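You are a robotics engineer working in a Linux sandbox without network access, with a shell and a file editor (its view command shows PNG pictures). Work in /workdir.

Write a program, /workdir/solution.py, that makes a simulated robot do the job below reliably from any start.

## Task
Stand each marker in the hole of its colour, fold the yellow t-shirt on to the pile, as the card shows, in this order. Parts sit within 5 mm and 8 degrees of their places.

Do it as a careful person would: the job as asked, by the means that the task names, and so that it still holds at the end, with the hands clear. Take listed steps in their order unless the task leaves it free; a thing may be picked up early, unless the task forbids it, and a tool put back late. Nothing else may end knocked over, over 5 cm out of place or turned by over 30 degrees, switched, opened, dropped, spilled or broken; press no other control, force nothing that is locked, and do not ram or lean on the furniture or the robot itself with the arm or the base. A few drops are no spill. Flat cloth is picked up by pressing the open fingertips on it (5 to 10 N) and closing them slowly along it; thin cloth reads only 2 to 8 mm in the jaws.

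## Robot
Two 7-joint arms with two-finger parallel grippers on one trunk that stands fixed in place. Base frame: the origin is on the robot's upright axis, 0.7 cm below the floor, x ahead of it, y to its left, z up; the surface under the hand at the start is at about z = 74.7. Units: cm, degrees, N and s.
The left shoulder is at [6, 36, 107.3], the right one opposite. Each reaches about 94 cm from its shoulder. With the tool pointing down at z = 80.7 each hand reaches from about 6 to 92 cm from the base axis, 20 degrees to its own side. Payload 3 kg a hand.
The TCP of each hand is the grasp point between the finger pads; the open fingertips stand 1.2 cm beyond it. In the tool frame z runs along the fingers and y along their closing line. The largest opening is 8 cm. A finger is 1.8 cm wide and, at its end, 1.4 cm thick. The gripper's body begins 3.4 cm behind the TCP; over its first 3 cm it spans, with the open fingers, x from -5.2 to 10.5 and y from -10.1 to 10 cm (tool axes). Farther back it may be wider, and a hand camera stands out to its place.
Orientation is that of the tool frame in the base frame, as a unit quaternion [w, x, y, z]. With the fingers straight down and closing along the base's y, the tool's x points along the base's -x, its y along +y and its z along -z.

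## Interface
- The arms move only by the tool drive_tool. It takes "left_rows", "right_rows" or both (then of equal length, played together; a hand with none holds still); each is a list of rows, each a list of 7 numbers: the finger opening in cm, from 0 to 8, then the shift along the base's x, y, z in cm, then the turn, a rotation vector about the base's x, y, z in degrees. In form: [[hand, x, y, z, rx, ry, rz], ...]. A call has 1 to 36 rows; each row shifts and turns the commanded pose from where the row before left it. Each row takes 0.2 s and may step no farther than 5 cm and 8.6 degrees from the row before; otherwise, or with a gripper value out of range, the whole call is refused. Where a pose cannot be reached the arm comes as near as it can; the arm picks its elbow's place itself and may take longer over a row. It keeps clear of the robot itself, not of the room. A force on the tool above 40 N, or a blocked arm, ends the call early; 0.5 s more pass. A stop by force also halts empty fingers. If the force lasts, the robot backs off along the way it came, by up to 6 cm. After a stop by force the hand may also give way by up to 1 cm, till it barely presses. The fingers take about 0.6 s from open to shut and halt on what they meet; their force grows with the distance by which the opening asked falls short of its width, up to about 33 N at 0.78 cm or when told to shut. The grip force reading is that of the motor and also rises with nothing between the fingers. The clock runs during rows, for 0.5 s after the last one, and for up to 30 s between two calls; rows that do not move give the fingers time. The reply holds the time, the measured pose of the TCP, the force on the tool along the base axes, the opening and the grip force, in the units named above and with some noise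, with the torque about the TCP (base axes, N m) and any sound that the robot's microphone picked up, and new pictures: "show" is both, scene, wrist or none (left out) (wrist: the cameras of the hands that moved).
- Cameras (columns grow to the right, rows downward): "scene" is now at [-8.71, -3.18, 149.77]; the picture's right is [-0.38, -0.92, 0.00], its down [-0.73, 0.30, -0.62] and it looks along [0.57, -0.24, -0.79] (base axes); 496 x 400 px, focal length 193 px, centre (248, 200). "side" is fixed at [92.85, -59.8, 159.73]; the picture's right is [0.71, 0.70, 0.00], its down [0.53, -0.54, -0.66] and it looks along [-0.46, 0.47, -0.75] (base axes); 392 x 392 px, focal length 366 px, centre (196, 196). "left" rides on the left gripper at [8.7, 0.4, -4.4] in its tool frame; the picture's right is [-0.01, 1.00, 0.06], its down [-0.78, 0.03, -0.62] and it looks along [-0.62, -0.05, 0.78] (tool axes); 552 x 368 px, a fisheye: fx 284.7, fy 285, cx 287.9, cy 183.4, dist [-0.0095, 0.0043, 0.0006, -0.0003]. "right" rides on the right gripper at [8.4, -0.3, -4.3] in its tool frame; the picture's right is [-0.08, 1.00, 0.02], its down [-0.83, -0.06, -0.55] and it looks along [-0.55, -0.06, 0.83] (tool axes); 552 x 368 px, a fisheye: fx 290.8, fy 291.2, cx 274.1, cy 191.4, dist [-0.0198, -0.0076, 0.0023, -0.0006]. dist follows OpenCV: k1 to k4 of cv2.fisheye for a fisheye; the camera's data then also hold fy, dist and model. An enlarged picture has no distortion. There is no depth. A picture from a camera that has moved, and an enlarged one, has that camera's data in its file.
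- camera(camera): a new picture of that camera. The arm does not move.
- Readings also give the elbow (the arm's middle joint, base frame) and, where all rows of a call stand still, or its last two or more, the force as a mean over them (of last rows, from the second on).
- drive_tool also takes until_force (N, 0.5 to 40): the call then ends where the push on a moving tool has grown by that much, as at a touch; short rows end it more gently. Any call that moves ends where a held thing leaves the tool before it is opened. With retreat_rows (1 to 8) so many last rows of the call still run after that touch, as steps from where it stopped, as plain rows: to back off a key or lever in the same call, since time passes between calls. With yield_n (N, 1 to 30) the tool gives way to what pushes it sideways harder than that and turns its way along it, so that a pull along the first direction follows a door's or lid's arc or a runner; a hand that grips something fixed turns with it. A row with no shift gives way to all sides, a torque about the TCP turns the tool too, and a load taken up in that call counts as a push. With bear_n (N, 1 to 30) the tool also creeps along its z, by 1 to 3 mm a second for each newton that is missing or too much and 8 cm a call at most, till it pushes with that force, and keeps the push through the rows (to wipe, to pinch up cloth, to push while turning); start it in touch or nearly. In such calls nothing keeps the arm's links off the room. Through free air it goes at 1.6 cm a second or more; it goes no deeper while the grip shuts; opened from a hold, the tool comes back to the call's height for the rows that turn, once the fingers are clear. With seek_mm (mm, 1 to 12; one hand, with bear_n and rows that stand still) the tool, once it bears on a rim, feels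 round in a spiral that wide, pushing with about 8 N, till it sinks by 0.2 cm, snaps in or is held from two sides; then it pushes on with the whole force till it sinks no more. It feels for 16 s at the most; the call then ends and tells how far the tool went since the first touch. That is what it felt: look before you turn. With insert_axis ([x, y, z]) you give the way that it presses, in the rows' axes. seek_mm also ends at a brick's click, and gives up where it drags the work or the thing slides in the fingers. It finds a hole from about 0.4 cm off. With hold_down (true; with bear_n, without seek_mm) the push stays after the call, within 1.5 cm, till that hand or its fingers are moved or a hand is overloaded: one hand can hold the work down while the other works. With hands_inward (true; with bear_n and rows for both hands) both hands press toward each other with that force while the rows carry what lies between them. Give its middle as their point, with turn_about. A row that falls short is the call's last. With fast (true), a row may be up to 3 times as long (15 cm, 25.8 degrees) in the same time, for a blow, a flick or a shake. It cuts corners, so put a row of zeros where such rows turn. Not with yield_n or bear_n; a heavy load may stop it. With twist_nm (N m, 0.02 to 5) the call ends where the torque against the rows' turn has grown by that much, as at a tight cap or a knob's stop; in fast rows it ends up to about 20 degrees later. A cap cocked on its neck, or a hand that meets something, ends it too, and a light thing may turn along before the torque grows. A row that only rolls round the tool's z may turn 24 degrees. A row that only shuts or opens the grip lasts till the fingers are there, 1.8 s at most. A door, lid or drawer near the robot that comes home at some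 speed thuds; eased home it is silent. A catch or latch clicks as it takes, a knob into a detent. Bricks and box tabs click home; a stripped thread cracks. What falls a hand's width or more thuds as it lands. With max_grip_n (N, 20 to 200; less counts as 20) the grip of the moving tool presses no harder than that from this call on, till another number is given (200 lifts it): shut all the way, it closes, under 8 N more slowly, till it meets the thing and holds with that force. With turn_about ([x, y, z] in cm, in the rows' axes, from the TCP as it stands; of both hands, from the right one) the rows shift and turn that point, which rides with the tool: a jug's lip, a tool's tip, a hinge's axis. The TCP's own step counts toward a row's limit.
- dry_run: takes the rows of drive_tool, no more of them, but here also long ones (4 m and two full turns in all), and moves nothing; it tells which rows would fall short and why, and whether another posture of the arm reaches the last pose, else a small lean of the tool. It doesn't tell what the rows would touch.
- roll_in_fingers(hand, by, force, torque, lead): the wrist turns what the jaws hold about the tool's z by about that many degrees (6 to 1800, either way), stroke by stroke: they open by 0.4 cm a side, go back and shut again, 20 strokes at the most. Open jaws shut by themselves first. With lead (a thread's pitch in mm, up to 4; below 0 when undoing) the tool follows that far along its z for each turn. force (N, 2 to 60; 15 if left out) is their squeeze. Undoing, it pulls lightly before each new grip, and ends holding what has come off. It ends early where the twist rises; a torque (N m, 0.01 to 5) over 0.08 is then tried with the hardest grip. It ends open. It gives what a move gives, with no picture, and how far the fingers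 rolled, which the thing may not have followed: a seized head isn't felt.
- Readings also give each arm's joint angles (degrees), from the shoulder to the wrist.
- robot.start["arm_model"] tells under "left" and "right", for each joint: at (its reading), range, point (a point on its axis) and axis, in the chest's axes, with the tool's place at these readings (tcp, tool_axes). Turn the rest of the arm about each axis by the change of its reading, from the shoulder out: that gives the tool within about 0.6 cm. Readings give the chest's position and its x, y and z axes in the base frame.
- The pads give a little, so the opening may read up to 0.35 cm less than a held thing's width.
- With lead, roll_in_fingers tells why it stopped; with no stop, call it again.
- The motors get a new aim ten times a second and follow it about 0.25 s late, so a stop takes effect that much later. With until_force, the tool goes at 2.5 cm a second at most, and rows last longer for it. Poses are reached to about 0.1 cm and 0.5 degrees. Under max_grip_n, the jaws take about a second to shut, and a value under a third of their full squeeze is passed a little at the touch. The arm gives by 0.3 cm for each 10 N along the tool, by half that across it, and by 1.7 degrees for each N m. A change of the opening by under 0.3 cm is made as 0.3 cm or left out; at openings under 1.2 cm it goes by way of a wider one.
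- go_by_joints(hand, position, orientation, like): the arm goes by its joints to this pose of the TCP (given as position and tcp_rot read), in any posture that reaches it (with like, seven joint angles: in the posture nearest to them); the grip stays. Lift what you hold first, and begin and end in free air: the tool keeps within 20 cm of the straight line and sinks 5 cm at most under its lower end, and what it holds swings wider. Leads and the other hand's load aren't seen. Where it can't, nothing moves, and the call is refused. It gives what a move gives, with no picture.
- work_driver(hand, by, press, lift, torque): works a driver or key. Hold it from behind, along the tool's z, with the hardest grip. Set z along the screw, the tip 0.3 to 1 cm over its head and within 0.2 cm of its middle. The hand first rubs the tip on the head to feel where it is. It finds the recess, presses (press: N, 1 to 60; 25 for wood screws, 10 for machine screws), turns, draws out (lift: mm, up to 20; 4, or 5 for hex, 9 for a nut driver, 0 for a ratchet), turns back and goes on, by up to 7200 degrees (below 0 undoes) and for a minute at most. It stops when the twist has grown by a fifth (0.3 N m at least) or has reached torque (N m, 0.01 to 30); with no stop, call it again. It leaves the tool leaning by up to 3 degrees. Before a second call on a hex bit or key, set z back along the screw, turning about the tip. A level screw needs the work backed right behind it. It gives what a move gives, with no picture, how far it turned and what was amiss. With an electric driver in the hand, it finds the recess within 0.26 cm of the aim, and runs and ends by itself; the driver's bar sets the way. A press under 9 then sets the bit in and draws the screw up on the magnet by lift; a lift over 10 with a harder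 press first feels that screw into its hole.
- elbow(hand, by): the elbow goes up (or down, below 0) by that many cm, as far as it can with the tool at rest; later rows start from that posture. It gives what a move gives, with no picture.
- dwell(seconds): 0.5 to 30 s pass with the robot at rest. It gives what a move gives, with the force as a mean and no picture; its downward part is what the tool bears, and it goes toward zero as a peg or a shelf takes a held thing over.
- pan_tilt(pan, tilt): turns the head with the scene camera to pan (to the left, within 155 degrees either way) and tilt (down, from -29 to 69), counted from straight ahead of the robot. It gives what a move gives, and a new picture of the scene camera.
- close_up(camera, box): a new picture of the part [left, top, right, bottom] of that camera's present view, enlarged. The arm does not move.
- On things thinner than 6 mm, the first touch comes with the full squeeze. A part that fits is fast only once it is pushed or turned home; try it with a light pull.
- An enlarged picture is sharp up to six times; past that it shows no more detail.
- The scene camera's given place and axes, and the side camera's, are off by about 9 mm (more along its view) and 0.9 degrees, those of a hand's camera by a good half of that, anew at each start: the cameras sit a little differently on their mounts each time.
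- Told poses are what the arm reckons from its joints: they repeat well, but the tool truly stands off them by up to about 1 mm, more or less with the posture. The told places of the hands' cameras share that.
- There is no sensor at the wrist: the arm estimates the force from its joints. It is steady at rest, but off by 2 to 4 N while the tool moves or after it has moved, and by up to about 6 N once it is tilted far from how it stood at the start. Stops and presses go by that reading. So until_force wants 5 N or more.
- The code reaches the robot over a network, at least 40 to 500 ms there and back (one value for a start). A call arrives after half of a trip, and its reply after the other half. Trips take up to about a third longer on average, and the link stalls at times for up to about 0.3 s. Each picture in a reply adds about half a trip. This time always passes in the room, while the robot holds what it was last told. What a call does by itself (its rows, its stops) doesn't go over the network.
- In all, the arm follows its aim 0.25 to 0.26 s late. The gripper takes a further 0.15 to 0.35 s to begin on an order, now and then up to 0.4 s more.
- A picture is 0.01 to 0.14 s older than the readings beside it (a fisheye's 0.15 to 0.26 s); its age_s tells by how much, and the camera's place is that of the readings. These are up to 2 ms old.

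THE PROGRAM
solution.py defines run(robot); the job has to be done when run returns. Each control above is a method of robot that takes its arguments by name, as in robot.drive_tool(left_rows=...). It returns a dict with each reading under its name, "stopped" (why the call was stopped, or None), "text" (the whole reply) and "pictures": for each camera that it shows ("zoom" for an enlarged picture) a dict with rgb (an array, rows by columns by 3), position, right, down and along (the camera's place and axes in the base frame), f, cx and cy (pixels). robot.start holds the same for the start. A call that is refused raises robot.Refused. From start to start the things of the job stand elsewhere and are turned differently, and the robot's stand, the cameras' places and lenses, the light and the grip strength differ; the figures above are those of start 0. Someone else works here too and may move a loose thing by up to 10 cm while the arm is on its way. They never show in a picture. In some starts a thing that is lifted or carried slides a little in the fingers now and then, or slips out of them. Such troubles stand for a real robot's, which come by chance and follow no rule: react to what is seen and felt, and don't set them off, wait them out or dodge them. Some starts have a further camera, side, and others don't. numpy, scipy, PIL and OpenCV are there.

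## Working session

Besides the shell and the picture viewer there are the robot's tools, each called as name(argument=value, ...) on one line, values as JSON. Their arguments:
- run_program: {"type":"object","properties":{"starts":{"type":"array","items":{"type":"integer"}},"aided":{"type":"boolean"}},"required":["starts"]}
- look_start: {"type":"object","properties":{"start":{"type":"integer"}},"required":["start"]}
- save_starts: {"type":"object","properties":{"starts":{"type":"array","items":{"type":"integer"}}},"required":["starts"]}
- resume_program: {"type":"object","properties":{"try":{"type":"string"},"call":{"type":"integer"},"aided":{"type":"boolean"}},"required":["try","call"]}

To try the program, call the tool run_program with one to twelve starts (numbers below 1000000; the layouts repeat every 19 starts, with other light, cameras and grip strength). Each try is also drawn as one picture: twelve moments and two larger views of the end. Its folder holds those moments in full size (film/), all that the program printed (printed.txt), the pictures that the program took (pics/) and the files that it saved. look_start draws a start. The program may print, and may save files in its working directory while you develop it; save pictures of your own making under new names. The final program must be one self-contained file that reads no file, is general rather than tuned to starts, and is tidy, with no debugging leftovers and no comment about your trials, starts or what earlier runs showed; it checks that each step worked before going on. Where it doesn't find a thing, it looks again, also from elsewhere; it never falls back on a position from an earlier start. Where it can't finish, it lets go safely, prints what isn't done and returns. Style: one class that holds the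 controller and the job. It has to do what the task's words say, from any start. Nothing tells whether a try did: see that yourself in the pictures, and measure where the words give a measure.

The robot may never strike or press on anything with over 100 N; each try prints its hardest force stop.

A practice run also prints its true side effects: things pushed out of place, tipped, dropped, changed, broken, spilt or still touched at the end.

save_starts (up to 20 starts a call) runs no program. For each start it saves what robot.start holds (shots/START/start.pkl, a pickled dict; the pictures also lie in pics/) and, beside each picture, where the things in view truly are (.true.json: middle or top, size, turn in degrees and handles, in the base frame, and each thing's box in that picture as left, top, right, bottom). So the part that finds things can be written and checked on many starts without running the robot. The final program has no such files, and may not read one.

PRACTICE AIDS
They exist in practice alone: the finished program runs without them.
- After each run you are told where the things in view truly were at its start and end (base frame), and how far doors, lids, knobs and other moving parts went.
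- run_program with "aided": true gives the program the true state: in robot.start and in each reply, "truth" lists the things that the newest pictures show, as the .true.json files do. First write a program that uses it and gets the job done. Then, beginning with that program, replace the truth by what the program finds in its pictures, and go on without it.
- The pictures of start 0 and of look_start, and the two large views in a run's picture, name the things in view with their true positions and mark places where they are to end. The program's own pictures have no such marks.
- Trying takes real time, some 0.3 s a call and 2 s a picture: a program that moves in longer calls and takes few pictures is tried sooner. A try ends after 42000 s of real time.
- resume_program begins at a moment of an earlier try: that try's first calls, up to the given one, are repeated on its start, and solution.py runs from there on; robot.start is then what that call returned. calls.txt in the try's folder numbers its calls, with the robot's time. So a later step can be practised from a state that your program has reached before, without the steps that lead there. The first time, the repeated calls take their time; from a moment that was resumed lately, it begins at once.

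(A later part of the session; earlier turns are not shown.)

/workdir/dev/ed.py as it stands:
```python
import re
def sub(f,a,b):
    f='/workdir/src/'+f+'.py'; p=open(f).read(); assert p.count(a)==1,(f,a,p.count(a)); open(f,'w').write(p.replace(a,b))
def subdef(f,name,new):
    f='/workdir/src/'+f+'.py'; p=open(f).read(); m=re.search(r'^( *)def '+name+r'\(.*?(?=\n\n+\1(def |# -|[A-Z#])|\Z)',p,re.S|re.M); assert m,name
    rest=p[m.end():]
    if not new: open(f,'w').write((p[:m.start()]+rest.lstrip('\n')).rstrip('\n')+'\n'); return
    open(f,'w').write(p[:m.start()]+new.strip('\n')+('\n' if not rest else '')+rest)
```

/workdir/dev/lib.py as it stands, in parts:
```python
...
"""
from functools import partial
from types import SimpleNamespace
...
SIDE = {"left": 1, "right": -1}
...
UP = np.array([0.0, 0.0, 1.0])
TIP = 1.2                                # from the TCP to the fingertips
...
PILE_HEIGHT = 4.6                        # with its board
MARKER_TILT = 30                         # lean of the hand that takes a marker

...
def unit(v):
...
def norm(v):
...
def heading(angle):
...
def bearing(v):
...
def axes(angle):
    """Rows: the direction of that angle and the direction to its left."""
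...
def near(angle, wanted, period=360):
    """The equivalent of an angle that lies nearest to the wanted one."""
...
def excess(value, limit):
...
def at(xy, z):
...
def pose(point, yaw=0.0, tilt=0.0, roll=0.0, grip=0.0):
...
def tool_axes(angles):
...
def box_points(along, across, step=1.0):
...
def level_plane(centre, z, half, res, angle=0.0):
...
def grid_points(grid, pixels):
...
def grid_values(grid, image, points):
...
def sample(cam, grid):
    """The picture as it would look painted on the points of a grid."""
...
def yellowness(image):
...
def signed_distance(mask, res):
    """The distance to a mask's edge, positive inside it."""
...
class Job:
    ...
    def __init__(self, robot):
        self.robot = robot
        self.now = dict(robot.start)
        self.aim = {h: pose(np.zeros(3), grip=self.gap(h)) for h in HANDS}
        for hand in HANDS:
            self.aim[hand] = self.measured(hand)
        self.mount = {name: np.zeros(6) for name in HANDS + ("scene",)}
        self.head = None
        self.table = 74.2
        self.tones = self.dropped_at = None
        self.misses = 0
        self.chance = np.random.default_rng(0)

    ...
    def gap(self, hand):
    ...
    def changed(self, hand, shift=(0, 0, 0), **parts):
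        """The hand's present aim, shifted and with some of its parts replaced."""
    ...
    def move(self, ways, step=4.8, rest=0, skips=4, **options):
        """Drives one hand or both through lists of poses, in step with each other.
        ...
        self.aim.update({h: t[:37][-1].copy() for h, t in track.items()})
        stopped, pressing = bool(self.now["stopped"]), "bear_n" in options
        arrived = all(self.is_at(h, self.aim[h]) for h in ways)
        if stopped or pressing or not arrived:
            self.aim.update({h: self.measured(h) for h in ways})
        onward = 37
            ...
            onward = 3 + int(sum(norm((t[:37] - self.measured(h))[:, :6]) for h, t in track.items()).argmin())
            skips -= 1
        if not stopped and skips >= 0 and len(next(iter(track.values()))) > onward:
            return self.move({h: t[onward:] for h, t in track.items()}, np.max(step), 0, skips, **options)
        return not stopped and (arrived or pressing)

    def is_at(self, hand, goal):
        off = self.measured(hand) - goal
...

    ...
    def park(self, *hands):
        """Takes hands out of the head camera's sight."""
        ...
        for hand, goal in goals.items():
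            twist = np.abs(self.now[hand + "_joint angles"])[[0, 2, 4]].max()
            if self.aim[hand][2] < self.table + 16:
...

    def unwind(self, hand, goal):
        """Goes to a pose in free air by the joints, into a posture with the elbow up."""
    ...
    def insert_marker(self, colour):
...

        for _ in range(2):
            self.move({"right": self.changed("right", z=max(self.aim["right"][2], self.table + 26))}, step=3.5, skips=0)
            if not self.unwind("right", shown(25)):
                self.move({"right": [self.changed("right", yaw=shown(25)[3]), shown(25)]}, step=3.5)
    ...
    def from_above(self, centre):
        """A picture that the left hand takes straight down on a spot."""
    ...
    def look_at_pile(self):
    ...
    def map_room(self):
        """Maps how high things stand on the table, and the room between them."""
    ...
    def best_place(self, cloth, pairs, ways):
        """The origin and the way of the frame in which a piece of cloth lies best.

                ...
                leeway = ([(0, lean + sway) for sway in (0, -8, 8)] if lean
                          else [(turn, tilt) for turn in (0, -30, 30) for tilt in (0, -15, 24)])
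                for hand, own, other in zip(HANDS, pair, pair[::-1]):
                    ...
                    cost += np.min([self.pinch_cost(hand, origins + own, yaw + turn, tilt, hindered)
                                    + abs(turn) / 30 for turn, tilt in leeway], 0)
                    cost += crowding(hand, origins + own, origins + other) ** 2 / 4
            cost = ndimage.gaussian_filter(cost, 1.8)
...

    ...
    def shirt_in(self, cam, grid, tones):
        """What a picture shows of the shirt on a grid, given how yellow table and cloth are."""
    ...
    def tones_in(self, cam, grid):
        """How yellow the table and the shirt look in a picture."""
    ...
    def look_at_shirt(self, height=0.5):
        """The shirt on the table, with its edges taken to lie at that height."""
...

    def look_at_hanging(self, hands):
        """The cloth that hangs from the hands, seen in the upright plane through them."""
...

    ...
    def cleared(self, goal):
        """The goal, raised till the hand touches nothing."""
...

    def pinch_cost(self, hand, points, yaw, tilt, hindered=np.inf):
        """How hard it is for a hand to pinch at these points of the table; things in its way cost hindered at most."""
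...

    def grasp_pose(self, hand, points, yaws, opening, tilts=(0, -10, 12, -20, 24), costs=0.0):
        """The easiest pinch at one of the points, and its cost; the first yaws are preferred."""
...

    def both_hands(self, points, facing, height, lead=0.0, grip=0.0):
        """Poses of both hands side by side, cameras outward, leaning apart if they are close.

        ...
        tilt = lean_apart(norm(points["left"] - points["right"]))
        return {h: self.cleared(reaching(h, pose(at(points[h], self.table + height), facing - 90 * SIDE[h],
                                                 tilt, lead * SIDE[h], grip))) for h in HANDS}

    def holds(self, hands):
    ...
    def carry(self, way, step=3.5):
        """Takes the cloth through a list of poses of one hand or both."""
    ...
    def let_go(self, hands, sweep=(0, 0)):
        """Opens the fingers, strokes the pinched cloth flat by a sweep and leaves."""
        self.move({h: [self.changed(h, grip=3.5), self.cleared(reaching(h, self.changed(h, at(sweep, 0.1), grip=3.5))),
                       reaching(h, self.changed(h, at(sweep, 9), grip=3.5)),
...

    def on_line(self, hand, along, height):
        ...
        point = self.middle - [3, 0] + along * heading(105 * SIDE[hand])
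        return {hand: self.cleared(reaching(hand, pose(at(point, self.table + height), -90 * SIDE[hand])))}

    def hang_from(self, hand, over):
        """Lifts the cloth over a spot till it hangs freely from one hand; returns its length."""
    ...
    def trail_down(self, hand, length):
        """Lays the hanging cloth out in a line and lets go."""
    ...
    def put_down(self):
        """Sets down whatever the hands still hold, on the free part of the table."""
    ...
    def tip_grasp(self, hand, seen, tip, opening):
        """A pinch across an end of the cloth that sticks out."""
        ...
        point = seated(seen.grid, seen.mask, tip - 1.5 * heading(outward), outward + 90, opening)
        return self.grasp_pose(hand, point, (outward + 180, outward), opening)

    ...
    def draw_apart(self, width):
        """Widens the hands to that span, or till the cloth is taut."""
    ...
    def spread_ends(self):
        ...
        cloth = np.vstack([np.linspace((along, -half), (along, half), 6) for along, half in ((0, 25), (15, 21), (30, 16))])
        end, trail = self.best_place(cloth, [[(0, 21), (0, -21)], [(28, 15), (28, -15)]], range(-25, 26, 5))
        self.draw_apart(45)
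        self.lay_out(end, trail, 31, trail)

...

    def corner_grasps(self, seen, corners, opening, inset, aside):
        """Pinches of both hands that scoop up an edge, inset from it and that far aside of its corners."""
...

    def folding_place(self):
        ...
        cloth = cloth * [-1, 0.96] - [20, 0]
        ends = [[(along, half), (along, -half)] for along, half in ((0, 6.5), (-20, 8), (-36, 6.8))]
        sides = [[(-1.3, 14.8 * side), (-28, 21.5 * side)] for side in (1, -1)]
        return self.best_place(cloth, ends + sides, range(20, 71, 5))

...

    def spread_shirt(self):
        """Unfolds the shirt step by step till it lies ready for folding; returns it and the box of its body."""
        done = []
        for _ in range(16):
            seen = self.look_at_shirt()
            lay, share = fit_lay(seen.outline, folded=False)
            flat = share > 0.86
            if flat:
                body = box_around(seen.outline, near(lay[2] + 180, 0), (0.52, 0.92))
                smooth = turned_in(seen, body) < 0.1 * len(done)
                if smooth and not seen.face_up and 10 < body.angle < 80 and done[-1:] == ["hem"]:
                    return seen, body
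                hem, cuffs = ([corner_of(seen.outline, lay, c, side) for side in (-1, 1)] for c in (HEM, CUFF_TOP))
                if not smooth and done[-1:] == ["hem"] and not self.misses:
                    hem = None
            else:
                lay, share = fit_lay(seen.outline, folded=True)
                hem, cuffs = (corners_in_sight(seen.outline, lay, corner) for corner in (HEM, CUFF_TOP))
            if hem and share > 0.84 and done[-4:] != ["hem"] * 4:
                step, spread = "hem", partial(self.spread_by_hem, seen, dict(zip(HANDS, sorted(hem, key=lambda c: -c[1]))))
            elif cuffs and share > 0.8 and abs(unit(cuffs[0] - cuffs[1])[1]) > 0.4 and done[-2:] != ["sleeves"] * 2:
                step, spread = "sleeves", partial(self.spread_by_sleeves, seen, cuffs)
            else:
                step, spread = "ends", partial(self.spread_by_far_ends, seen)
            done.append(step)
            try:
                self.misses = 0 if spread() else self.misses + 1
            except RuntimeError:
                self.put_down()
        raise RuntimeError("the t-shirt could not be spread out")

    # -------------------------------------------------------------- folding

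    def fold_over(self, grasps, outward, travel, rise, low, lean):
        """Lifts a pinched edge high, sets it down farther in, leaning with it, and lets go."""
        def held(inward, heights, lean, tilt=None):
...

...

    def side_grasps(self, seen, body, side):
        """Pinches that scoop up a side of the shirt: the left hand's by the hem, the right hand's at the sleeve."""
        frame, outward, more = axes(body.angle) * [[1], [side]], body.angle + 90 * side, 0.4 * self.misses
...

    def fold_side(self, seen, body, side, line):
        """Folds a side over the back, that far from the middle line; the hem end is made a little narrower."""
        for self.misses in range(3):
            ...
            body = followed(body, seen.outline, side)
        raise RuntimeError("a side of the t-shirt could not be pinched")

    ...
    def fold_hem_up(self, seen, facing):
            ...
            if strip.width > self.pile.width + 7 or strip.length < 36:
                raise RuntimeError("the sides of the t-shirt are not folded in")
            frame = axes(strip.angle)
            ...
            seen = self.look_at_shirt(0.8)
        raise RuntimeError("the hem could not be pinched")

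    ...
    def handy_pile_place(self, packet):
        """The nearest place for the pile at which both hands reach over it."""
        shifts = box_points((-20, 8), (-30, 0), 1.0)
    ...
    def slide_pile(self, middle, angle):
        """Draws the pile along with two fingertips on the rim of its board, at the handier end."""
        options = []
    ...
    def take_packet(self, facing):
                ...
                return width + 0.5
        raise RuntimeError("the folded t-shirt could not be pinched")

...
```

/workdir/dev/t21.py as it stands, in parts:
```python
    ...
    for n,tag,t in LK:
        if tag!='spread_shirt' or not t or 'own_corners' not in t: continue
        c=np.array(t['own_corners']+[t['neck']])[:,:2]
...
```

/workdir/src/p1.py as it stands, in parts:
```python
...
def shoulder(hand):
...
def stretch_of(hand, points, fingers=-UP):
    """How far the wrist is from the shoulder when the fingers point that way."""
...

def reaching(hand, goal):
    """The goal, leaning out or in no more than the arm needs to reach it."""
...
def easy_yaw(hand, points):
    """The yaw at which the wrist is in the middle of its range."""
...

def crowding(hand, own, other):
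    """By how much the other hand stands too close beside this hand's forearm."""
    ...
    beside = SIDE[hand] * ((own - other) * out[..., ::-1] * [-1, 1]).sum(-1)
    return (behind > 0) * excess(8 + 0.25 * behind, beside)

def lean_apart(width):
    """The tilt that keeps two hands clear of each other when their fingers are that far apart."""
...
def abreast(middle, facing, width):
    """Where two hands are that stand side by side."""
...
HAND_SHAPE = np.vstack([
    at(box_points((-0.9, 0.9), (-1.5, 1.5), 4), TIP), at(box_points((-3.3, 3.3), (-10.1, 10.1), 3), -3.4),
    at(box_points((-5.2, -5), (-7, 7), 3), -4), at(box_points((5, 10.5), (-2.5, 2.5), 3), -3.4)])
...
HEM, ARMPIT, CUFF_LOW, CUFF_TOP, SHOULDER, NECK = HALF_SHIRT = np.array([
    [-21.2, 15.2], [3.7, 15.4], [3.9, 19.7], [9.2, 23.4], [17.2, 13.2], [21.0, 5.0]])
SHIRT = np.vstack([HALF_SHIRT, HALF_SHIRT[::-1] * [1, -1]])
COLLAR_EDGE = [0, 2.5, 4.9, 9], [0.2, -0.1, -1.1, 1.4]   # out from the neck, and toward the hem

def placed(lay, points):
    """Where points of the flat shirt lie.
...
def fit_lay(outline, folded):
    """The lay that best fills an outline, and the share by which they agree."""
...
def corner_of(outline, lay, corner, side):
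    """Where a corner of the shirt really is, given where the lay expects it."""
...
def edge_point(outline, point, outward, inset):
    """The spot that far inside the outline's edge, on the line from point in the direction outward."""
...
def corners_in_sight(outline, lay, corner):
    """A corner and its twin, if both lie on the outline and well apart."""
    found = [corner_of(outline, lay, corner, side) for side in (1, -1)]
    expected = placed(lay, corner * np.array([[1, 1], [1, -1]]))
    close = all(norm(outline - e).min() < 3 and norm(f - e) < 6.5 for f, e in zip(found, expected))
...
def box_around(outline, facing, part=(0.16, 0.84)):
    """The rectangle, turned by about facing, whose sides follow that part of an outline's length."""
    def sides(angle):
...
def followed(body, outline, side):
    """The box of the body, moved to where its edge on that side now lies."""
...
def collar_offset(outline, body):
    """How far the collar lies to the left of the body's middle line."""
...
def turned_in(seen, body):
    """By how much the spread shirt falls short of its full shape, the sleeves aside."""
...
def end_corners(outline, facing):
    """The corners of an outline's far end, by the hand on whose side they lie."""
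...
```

```bash
cd /workdir; cp -r src src_030; grep -h "^top" runs/030_start{69,76,78}/log.txt | grep -o "'top_z': [0-9.]*\|'size[^]]*]" | tr '\n' ' '; cd dev; python3 - <<'E'
from ed import *
subdef('p1','reaching','''
def turned(goal, turn):
    """The pose, turned about its TCP by a rotation vector."""
    yaw, tilt, roll = (Rotation.from_rotvec(turn, degrees=True)
                       * Rotation.from_euler("ZYX", goal[3:6], degrees=True)).as_euler("ZYX", degrees=True)
    return pose(goal[:3], near(yaw, goal[3]), tilt, roll, goal[6])


def reaching(hand, goal):
    """The goal, leaning out or in no more than the arm needs to reach it."""
    turns = np.outer(np.arange(-44, 58, 2), unit(np.cross(goal[:3] - shoulder(hand), UP)))
    ways = Rotation.from_rotvec(turns, degrees=True).apply(tool_axes(goal[3:6])[:, 2])
    stretch = np.array([stretch_of(hand, goal[:3], fingers) for fingers in ways])
    return turned(goal, turns[(norm(turns) + 40 * (excess(stretch, 69) + excess(28, stretch))).argmin()])
''')
sub('p1','def crowding(hand, own, other):','def crowding(hand, own, other, margin):')
sub('p1','excess(8 + 0.25 * behind, beside)','excess(8 + margin + 0.25 * behind, beside)')
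open('/workdir/src/p1.py','a').write('''

def likely_cuffs(outline, lay):
    """Where the cuffs lie if the shirt was laid down by a cuff and the opposite corner of the hem."""
    ends = end_corners(outline, 180)
    away, cuffs = bearing(ends["right"] - ends["left"]) - 90, placed(lay, CUFF_TOP * TWINS)
    cuff, other = sorted(end_corners(outline, away + 180).values(), key=lambda end: norm(cuffs - end).min())
    return [cuff, outline[(outline @ (heading(away) + 0.5 * unit(other - cuff))).argmax()]]


def edges_beyond(outline, box):
    """How far an outline reaches beyond each side of a box, the far end first: at most, where, and in the main."""
    edges = []
    for outward, half, span in zip(box.angle + np.arange(0, 360, 90), 2 * [box.length, box.width], 2 * [box.width, box.length]):
        out, beside = ((outline - box.middle) @ axes(outward).T - [half / 2, 0]).T
        edges.append(SimpleNamespace(outward=outward, half=half / 2, span=span, most=out.max(), where=beside[out.argmax()],
                                     main=np.median(out[(out > out.mean()) & (np.abs(beside - beside.mean()) < 0.35 * span)])))
    return edges
''')
sub('p1','expected = placed(lay, corner * np.array([[1, 1], [1, -1]]))','expected = placed(lay, corner * TWINS)')
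sub('p1','COLLAR_EDGE =','TWINS = np.array([[1, 1], [1, -1]])                       # a corner and its mirror image\nCOLLAR_EDGE =')
# core
sub('p2','''            skips -= 1
''','''            skips -= 1
            if skips >= 0 and "the other arm" in self.now["text"]:
                self.raise_elbows()
''')
sub('p2','''    def is_at(self''','''    def raise_elbows(self):
        for hand in HANDS:
            if abs(self.now[hand + "_joint angles"][2]) > 15:
                with suppress(self.robot.Refused):
                    self.now.update(self.robot.elbow(hand=hand, by=15))

    def is_at(self''')
sub('p0','from functools','from contextlib import suppress\nfrom functools')
sub('p2','twist = np.abs(self.now[hand + "_joint angles"])[[0, 2, 4]].max()','twist = (np.abs(self.now[hand + "_joint angles"])[[0, 2, 4]] * [1, 3, 1]).max()')
sub('p2','self.tones = self.dropped_at = None','self.tones = self.dropped_at = self.pile_home = None')
sub('p4','cost += crowding(hand, origins + own, origins + other) ** 2 / 4','cost += crowding(hand, origins + own, origins + other, 1 if lean else 0) ** 2 / 4')
sub('p4','range(20, 71, 5))','range(20, 66, 5))')
sub('p4','''    def look_at_hanging(self''','''    def shirt_from_above(self, centre, height):
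        cam, grid = self.from_above(centre), level_plane(centre, self.table + height, (28, 36), 0.2)
        seen = self.shirt_in(cam, grid, self.tones_in(cam, grid))
        if seen is None:
            raise RuntimeError("the t-shirt is not where it was laid")
        return seen

    def look_at_hanging(self''')
sub('p4','''    def pinch_cost(self''','''    def feasible(self, goals):
        """The goals, leaning and raised as far as the arms need to reach them and to keep clear."""
        for hand, other in zip(goals, reversed(goals)):
            own = goals[hand][:2]
            lean = min(3 * crowding(hand, own, goals[other][:2], 4), 20) * at(unit(own - shoulder(hand)[:2]), 0)
            goals = {h: turned(g, -SIDE[h] * lean) for h, g in goals.items()}
        return {h: self.cleared(reaching(h, g)) for h, g in goals.items()}

    def pinch_cost(self''')
sub('p4','''        return {h: self.cleared(reaching(h, pose(at(points[h], self.table + height), facing - 90 * SIDE[h],
                                                 tilt, lead * SIDE[h], grip))) for h in HANDS}''','''        return self.feasible({h: pose(at(points[h], self.table + height), facing - 90 * SIDE[h], tilt, lead * SIDE[h])
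                              for h in HANDS})''')
sub('p4','height, lead=0.0, grip=0.0):','height, lead=0.0):')
subdef('p4','pinch','''
    def can_pinch(self, hand, grasp):
        return self.pinch_cost(hand, grasp, *grasp[3:5]) < 20

    def come_to(self, grasps):
        """Sets the fingers down, with no arm's shoulder joint turned round."""
        self.travel(grasps)
        for hand, grasp in grasps.items():
            if abs(self.now[hand + "_joint angles"][0]) > 100:
                above = reaching(hand, self.changed(hand, z=self.table + 30))
                self.move({hand: above}, skips=0)
                self.unwind(hand, above)
                self.travel({hand: grasp})
        return all(norm((g - self.aim[h])[:2]) < 1 and self.aim[h][2] - g[2] < 2.5 for h, g in grasps.items())

    def pinch(self, grasps):
        """Presses the open fingers on the cloth and shuts them; lets go unless all hold."""
        if not all(self.can_pinch(h, g) for h, g in grasps.items()):
            return False
        if self.come_to(grasps) and self.gather(grasps):
            return True
        self.let_go(grasps)
        return False

    def gather(self, hands):
        """Closes the pressed fingers slowly along the cloth; a hand that stays empty tries once more, wider."""
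        openings = {h: self.aim[h][6] for h in hands}
        for again in (False, True):
            if again:
                self.move({h: [self.changed(h, UP), self.changed(h, UP, grip=o), self.changed(h, 0.3 * UP, grip=o)]
                           for h, o in openings.items()}, step=1)
            ways = {h: [self.aim[h]] * 4 + [self.changed(h, grip=grip) for grip in (*np.linspace(o, 1.3, 5)[1:], 0)]
                    for h, o in openings.items()}
            if not self.move(ways, bear_n=7) or max(self.gap(h) for h in ways) > 1.2:
                self.move({h: self.changed(h, grip=0) for h in ways})
            openings = {h: min(o + 1.6, 8) for h, o in openings.items() if not self.holds([h])}
            if not openings:
                return True
        return False
''')
sub('p4','''        self.move({h: [self.changed(h, grip=3.5), self.cleared(reaching(h, self.changed(h, at(sweep, 0.1), grip=3.5))),''','''        self.move({h: [self.changed(h, grip=3.5), self.cleared(reaching(h, self.changed(h, at(sweep, 0.1), grip=3.5))),''')
sub('p4','return {hand: self.cleared(reaching(hand, pose(at(point, self.table + height), -90 * SIDE[hand])))}','return self.feasible({hand: pose(at(point, self.table + height), -90 * SIDE[hand])})')
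sub('p4','return self.grasp_pose(hand, point, (outward + 180, outward), opening)','return self.grasp_pose(hand, point, outward + np.array([180, 0, 145, 215, 35, -35, 90, -90]), opening)')
sub('p4','[(28, 15), (28, -15)]], range','[(27, 15), (27, -15)], [(34, 14), (34, -14)]], range')
sub('p4','''        end, trail = self.best_place(cloth, [[(0, 21), (0, -21)], [(27, 15), (27, -15)], [(34, 14), (34, -14)]], range(-25, 26, 5))''','''        pairs = [(along, half) * TWINS for along, half in ((0, 21), (27, 14), (33, 14))]
        end, trail = self.best_place(cloth, pairs, range(-25, 26, 5))''')
sub('p4','''for turn in (0, -30, 30) for tilt in (0, -15, 24)])''','''for turn in (0, -30, 30) for tilt in (0, -15, 24)])''')
sub('p4','+ abs(turn) / 30 for turn, tilt in leeway], 0)','+ abs(turn) / 8 for turn, tilt in leeway], 0)')
subdef('p4','corner_grasps','''
    def paired_grasps(self, points, facing, opening):
        """Pinches of both hands side by side; where they are close they lean apart, and both a little to the freer side."""
        lean, yaws = lean_apart(norm(points["left"] - points["right"])), {h: facing - 90 * SIDE[h] for h in HANDS}
        if lean:
            choices = [{h: [lean + SIDE[h] * sway] for h in HANDS} for sway in (0, 5, -5, 10, -10)]
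        else:
            choices = [{h: [-18] if SIDE[h] * facing > 60 else [0, -10, 12, -20, 24] for h in HANDS}]
        best = min(({h: self.grasp_pose(h, points[h], [yaws[h]], opening, tilts[h]) for h in HANDS} for tilts in choices),
                   key=lambda pair: round(pair["left"][0] + pair["right"][0], 3))
        return {h: pose(g[:3], yaws[h], *g[4:]) for h, (_, g) in best.items()}

    def corner_grasps(self, seen, corners, opening, inset):
        """Pinches of both hands that scoop up an edge near its corners, that far inside it."""
        facing = near(bearing(corners["left"] - corners["right"]) - 90, 0)
        middle, width = (corners["left"] + corners["right"]) / 2, norm(corners["left"] - corners["right"])
        outward = near(facing, bearing(middle - seen.middle), 180)
        points = abreast(middle, facing, max(width - 2 * inset - 0.8, 12.4))
        return self.paired_grasps({h: edge_point(seen.outline, p, outward, inset) for h, p in points.items()}, facing, opening)
''')
sub('p4','''        for _ in range(2):
            if not self.pinch(self.corner_grasps(seen, corners, 3.0, 1.1, 1.5)):
                return False''','''        more = 0.6 * min(self.misses, 3)
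        for _ in range(2):
            grasps = self.corner_grasps(seen, corners, 3.0 + more, 1.1 + more)
            if not self.pinch({h: g if self.can_pinch(h, g) else self.tip_grasp(h, seen, corners[h], 3.4)[1]
                               for h, g in grasps.items()}):
                return False''')
subdef('p4','spread_shirt','''
    def spread_shirt(self):
        """Unfolds the shirt step by step till it lies ready for folding; returns it and the box of its body."""
        done, self.misses = [], 0
        for _ in range(24):
            seen = self.look_at_shirt()
            lay, share = fit_lay(seen.outline, folded=False)
            if share > 0.86:
                body = box_around(seen.outline, near(lay[2] + 180, 0), (0.52, 0.92))
                if done[-1:] == ["hem"] and turned_in(seen, body) < 1.1 and not seen.face_up and 10 < body.angle < 78:
                    return seen, body
                hem, cuffs = ([corner_of(seen.outline, lay, c, side) for side in (-1, 1)] for c in (HEM, CUFF_TOP))
            elif seen.area > 560:
                lay, share = fit_lay(seen.outline, folded=True)
                aslant = 14 < abs(near(lay[4], 0, 180)) < 60
                hem = share > 0.87 and not aslant and corners_in_sight(seen.outline, lay, HEM)
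                cuffs = share > 0.86 and corners_in_sight(seen.outline, lay, CUFF_TOP) or likely_cuffs(seen.outline, lay)
            else:
                hem = cuffs = None
            if hem and self.misses < 2 and done[-3:] != ["hem"] * 3:
                step, spread = "hem", partial(self.spread_by_hem, seen, dict(zip(HANDS, sorted(hem, key=lambda c: -c[1]))))
            elif cuffs and abs(cuffs[0] - cuffs[1])[1] > 14 and done[-3:] != ["sleeves"] * 3:
                step, spread = "sleeves", partial(self.spread_by_sleeves, seen, cuffs)
            else:
                step, spread = "ends", partial(self.spread_by_far_ends, seen)
            done.append(step)
            try:
                self.misses = 0 if spread() else self.misses + 1
            except RuntimeError:
                self.put_down()
        raise RuntimeError("the t-shirt could not be spread out")
''')
sub('p4','''        self.draw_apart(45)
''','''        self.dropped_at = None
        self.draw_apart(45)
''')
sub('p4','''ends = [[(along, half), (along, -half)] for along, half in ((0, 6.5), (-20, 8), (-36, 6.8))]''','''ends = [(along, 6.7) * TWINS for along in (0.5, -20, -37)]''')
E
cat > ../src/p5.py <<'E'

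    # -------------------------------------------------------------- folding

    def fold_over(self, grasps, outward, travel, rise, low, lean):
        """Lifts a pinched edge high, sets it down farther in, leaning with it, and lets go."""
        def held(inward, heights, lean, tilt=None):
            goals = {}
            for (hand, grasp), back, height in zip(grasps.items(), np.broadcast_to(inward, 2), np.broadcast_to(heights, 2)):
                point = at(grasp[:2] - back * heading(outward), self.table + TIP + height)
                goals[hand] = turned(pose(point, grasp[3], grasp[4] if tilt is None else tilt), lean * at(heading(outward - 90), 0))
            return self.feasible(goals)

        apart = lean_apart(self.span())
        self.carry([held(0.3, 1.5, 0), held(np.minimum(np.subtract(rise, 0.5), travel), rise, 0, apart),
                    held(travel, low, lean, apart)], step=2.8)
        self.let_go(grasps, -3 * heading(outward))

    def side_grasps(self, seen, body, side, more):
        """Pinches that scoop up a side of the shirt: the left hand's by the hem, the right hand's at the sleeve."""
        frame, outward = axes(body.angle) * [[1], [side]], body.angle + 90 * side
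        along, across = ((seen.outline - body.middle) @ frame.T).T
        hem = np.median(along[(along > 10) & (across > 6) & (across < 13)])
        backs = np.array([2.6, 4, 5.5])
        points = [edge_point(seen.outline, body.middle + [hem - back, 15] @ frame, outward, 0.7 + more) for back in backs]
        turns = side * np.array([0, -20, 20, -40, 40, -65, 65, -90, 90])
        grasps = {"left": self.grasp_pose("left", points, body.angle - 180 + turns[:5], 3 + more, costs=backs)[1]}
        options = []
        for inset in (0.9 + more, 2.8, 4.2, 5.6):
            points = np.array([edge_point(seen.outline, body.middle + [a, 18] @ frame, outward, inset) for a in range(-13, -3)])
            along, across = ((points - body.middle) @ frame.T).T
            costs = (0.5 * np.abs(along + 6) - across + inset
                     + 10 * excess(2, grid_values(self.map_grid, self.room, points)))
            options.append(self.grasp_pose("right", points, body.angle + turns[:4 if inset < 2.5 else 9], 3 + more, costs=costs))
        return dict(grasps, right=min(options, key=lambda option: option[0])[1])

    def fold_side(self, seen, body, side, line):
        """Folds a side over the back, that far from the middle line; the hem end is made a little narrower."""
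        for misses in range(3):
            grasps = self.side_grasps(seen, body, side, 0.4 * misses)
            if self.pinch(grasps):
                out = np.array([side * (grasps[h][:2] - body.middle) @ heading(body.angle + 90) for h in HANDS])
                flap = out - [self.pile.width / 2 - 1.1, line]
                self.fold_over(grasps, body.angle + 90 * side, 2 * flap - 0.4, flap + [3.5, 0.7 + 0.3 * side],
                               [2.6, 3.3 - 0.3 * side], 30)
                return self.look_at_shirt(0.8)
            seen = self.look_at_shirt()
            body = followed(body, seen.outline, side)
        raise RuntimeError("a side of the t-shirt could not be pinched")

    def fold_sides(self, seen, body):
        """Folds both sides in, evenly about the collar; the second sleeve has to go over the first."""
        half, collar = self.pile.width / 2 - 0.2, 0.7 * collar_offset(seen.outline, body)
        seen = self.fold_side(seen, body, 1, half + collar)
        body = followed(body, seen.outline, -1)
        return self.fold_side(seen, body, -1, half - collar - 0.8)

    def tuck_in(self, seen, facing):
        """Folds in what sticks out of the strip's sides."""
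        for _ in range(3):
            strip = box_around(seen.outline, facing, (0.45, 0.88))
            across = (seen.outline - strip.middle) @ heading(strip.angle + 90)
            tip = np.abs(across).argmax()
            if abs(across[tip]) < self.pile.width / 2 + 2:
                break
            outward = strip.angle + 90 * np.sign(across[tip])
            options = [(*self.grasp_pose(hand, seen.outline[tip] - 1.2 * heading(outward),
                                         outward + np.array([90, -90, 60, -60, 120, -120]), 3.4), hand) for hand in HANDS]
            _, grasp, hand = min(options, key=lambda option: option[0])
            if self.pinch({hand: grasp}):
                travel = abs(across[tip]) - 4.5
                self.fold_over({hand: grasp}, outward, travel, travel / 2 + 2, 3.2, 25)
            seen = self.look_at_shirt(0.8)
        return seen

    def fold_hem_up(self, seen, facing):
        """Lays the strip's hem on its shoulders with both hands; returns the box of the packet."""
        for misses in range(3):
            strip = box_around(seen.outline, facing)
            if strip.width > self.pile.width + 4 or strip.length < 38:
                raise RuntimeError("the sides of the t-shirt are not folded in")
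            frame = axes(strip.angle)
            corners = {h: strip.middle + [strip.length / 2, (corner - strip.middle) @ frame[1]] @ frame
                       for h, corner in end_corners(seen.outline, strip.angle).items()}
            grasps = self.corner_grasps(seen, corners, 3.8 + 0.6 * misses, 1.2 + 0.6 * misses)
            if self.pinch(grasps):
                fold = self.pile.length + 0.5 - strip.length / 2
                flap = np.array([(grasps[h][:2] - strip.middle) @ frame[0] for h in HANDS]) - fold
                self.fold_over(grasps, strip.angle, 2 * flap, flap - 2, 3.2, 15)
                return box_around(self.look_at_shirt(1.5).outline, strip.angle)
            seen = self.look_at_shirt(0.8)
        raise RuntimeError("the hem could not be pinched")

    def make_packet(self):
        self.park()
        seen, body = self.spread_shirt()
        packet = self.fold_hem_up(self.tuck_in(self.fold_sides(seen, body), body.angle), body.angle)
        if abs(packet.length - self.pile.length) > 3.5 or abs(packet.width - self.pile.width) > 3.5:
            raise RuntimeError("the folded t-shirt is not of the pile's size")
        return packet

    # ---------------------------------------------------------- on the pile

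    def laying(self, back, width):
        """The hands' way, as (points, height, lead), that turns the hanging packet over and ends that far back on the pile."""
        return [(abreast(self.pile.middle + (along - back) * heading(self.pile.angle), self.pile.angle, width), PILE_HEIGHT + height, lead)
                for along, height, lead in ((21, 26, 10), (21, 22.5, 10), (16.5, 18.5, 12), (5, 8, 18), (0, 3.0, 18))]

    def handy_pile_place(self, packet):
        """The nearest place for the pile at which both hands reach over it."""
        shifts = box_points((-20, 8), (-30, 0), 1.0)
        shifts = np.vstack([[0, 0], shifts[norm(shifts) > 3]])
        cost = 3.0 * (norm(shifts) > 0) + norm(shifts) / 8
        for points, height, _ in self.laying(8, 16):
            point = at(points["right"], self.table + height)
            fingers = at(np.sin(np.radians(36)) * unit((point - shoulder("right"))[:2]), -np.cos(np.radians(36)))
            cost += 2 * excess(stretch_of("right", point + at(shifts, 0), fingers), 69)
        board = self.pile.middle + shifts[:, None] + box_points((-15.5, 13.5), (-11, 11), 4) @ axes(self.pile.angle)
        along, across = np.moveaxis(np.abs((board - packet.middle) @ axes(packet.angle).T), -1, 0)
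        apart = np.maximum(along - packet.length / 2, across - packet.width / 2).min(1)
        free = grid_values(self.map_grid, signed_distance(self.on_top & ~self.tall, 0.4), board).min(1)
        cost += (norm(shifts) > 0) * (3 * excess(3, apart) + 3 * excess(1, free))
        return self.pile.middle + shifts[cost.argmin()]

    def draw_board(self, shift):
        """Draws the pile along with two fingertips on the rim of its board, at the handier end."""
        options = []
        for end, rim in self.pile.rims.items():
            for turn, tilt in ((0, -18), (0, -30), (180, 34)):
                point = self.pile.middle + end * (rim - 0.3) * heading(self.pile.angle)
                yaw = near(self.pile.angle + 90 + 90 * end + turn, easy_yaw("left", point + shift / 2))
                poses = [pose(at(p, self.table + TIP + 0.7), yaw, tilt, grip=8) for p in (point, point + shift)]
                cost, tool = abs(tilt) / 10, tool_axes([yaw, tilt, 0])
                for goal in poses:
                    stretch = stretch_of("left", goal[:3], tool[:, 2])
                    cost += (excess(31, stretch) + excess(stretch, 66) + excess(abs(yaw - easy_yaw("left", goal)), 120) / 4
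                             + 20 * grid_values(self.map_grid, self.tall, goal[:3] + HAND_SHAPE @ tool.T).max())
                options.append((cost, poses))
        start, goal = min(options, key=lambda option: option[0])[1]
        if self.come_to({"left": start + pose(UP)}):
            self.move({"left": start - pose(0.8 * UP)}, step=0.3, until_force=8)
            self.move({"left": self.aim["left"]}, rest=4, bear_n=12)
            goal[2] = self.aim["left"][2]
            self.move({"left": goal}, step=1.0, rest=1, bear_n=12)
            away = unit(start[:2] - self.pile.middle)
            self.move({"left": [self.changed("left", 0.8 * UP), self.changed("left", at(2 * away, 7))]}, step=1.5)

    def slide_pile(self, middle):
        """Slides the pile to a place, following the picture on its top to see how far it came."""
        def view(centre, half):
            grid = level_plane(centre, self.table + PILE_HEIGHT + 1, (half, half), 0.2)
            return grid, yellowness(sample(self.from_above(centre), grid))[1]

        for _ in range(3):
            shift = middle - self.pile.middle
            if norm(shift) < 1.5:
                return self.map_room()
            top = view(self.pile.middle, 12)[1]
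            self.draw_board(shift)
            grid, after = view(middle, 16 + norm(shift))
            corner = cv2.minMaxLoc(cv2.matchTemplate(after, top, cv2.TM_CCOEFF_NORMED))[3]
            self.pile.middle = self.pile_spot = grid_points(grid, np.add(corner, len(top) / 2))[:2]
        raise RuntimeError("the pile could not be slid to its place")

    def take_packet(self, packet):
        """Pinches the packet's fold and lifts it till it hangs; returns how far from its middle and how wide it is held."""
        for misses in range(3):
            packet = box_around(self.shirt_from_above(packet.middle, 1.5).outline, packet.angle)
            out, width = packet.length / 2 - 1.7 - 0.5 * misses, max(packet.width - 4.4, 12.4)
            fold = packet.middle + out * heading(packet.angle)
            grasps = self.paired_grasps(abreast(fold, packet.angle, width), packet.angle, 4.4)
            if self.pinch({h: g + pose(0.3 * UP, roll=-10 * SIDE[h]) for h, g in grasps.items()}):
                self.carry([self.both_hands(abreast(fold - back * heading(packet.angle), part * packet.angle, width),
                                            part * packet.angle, height, lead)
                            for back, part, height, lead in ((0.5, 1, 4, -10), (6, 1, 16, 0), (7, 0.85, 22, 0), (7, 0.5, 31, 0))], step=3)
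                return out - 0.9, width + 0.5
        raise RuntimeError("the folded t-shirt could not be pinched")

    def lay_on_pile(self, packet):
        """Turns the packet over on to the pile, which is first slid within reach if need be."""
        self.look_at_pile()
        place = self.handy_pile_place(packet)
        if norm(place - self.pile.middle) > 1:
            self.pile_home = self.pile.middle
            self.slide_pile(place)
            self.look_at_pile()
        way = [self.both_hands(points, self.pile.angle, height, lead)
               for points, height, lead in self.laying(*self.take_packet(packet))]
        self.carry(way[:1] * 3, step=3)
        self.carry(way[1:], step=2.5)
        self.let_go(HANDS, -2.5 * heading(self.pile.angle))

    def pat(self, edge):
        """Pushes a side of the shirt in, up to the pile's edge, with the sides of the open fingertips."""
        beside = np.clip(edge.where - 4.5 * np.sign(edge.where), 6 - edge.span / 2, edge.span / 2 - 6)
        start, end = (self.pile.middle + [edge.half + out, beside] @ axes(edge.outward) for out in (edge.most + 2.6, 0.9))
        _, hand, yaw, tilt = min((self.pinch_cost(hand, start, yaw, tilt, hindered=0), hand, yaw, tilt)
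                                 for hand in HANDS for yaw, tilt in ((edge.outward, 8), (edge.outward + 180, -8)))
        start, end = (pose(at(p, self.table + PILE_HEIGHT + TIP - 0.4), near(yaw, easy_yaw(hand, start)), tilt, grip=8)
                      for p in (start, end))
        self.park(HANDS[hand == "left"])
        if self.come_to({hand: start}):
            self.move({hand: [end, end, start]}, step=0.6)
        if hand == "right":
            self.park(hand)

    def square_up(self):
        """Pats the shirt on to the pile's edges; returns what is not neat about it."""
        for pats_left in range(5, -1, -1):
            seen = self.shirt_from_above(self.pile.middle, PILE_HEIGHT + 1.4)
            collar, left, fold, right = edges = edges_beyond(seen.outline, self.pile)
            edge = max(edges[collar.most < 1.6:], key=lambda e: e.most)
            if not (pats_left and 1.0 < edge.most < 6):
                break
            self.pat(edge)
        box = box_around(seen.outline, self.pile.angle)
        picture = (seen.grid[seen.picture][:, :2] - box.middle) @ heading(box.angle + 90)
        flaws = {
            "does not show its picture in the middle": not seen.face_up or abs(picture.mean()) > 1.8,
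            "is not of the pile's size": max(abs(collar.most + fold.main), abs(left.main + right.main), left.most + right.most) > 2.2,
            "is not on the pile's edges": max(e.most for e in edges) > 1.9 or min(collar.most, *(e.main for e in edges[1:])) < -2,
            "is not square": abs(box.angle - self.pile.angle) > 7 or seen.area < 0.86 * box.length * box.width,
            "has a part that sticks out": max(e.most - e.main for e in edges_beyond(seen.outline, box)[1:]) > 1.5}
        return [f"the t-shirt {flaw}" for flaw, found in flaws.items() if found]

    def clear_pile(self):
        """Takes the shirt off the pile, pinching it where it lies thickest, and lays it on the table."""
        for _ in range(3):
            with suppress(RuntimeError):
                cam = self.from_above(self.pile.middle)
                grid = level_plane(self.pile.middle, self.table + PILE_HEIGHT + 1, (28, 36), 0.2)
                seen = self.shirt_in(cam, grid, self.tones_in(cam, grid))
                top = self.pile.middle + box_points((-10, 10), (-8, 8)) @ axes(self.pile.angle)
                if seen is None or grid_values(grid, seen.mask, top).mean() < 0.02:
                    return
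                spot = grid.reshape(-1, 3)[signed_distance(seen.mask, 0.2).argmax()]
                grasp = self.cleared(pose(at(spot, self.table), -90, grip=4)) + pose(2 * UP)
                if self.come_to({"left": grasp}) and self.gather(["left"]):
                    self.carry([{"left": reaching("left", self.changed("left", z=self.table + 45))}], step=2.5)
                    self.trail_down("left", self.hang_from("left", self.middle))
            self.put_down()

    def fold_shirt(self):
        """Folds the shirt on to the pile, anew if it does not lie neatly; returns what is not done."""
        for tries_left in range(4, -1, -1):
            try:
                self.look_at_pile()
                self.lay_on_pile(self.make_packet())
                undone = self.square_up()
            except TROUBLES as trouble:
                undone = [f"the t-shirt is not folded on to the pile: {trouble}"]
                self.put_down()
            if undone and tries_left:
                self.clear_pile()
            if self.pile_home is not None:
                self.slide_pile(self.pile_home)
                self.pile_home = None
                undone = undone or self.square_up()
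            if not undone:
                break
        return undone
E
python3 - <<'E'
from ed import *
sub('p0','MARKER_TILT = 30 ','TROUBLES = (RuntimeError, ValueError, IndexError, TypeError)\nMARKER_TILT = 30 ')
E
python3 --version
```

```text
'top_z': 81.8 'top_z': 83.1 'top_z': 82.8 Python 3.13.15
```

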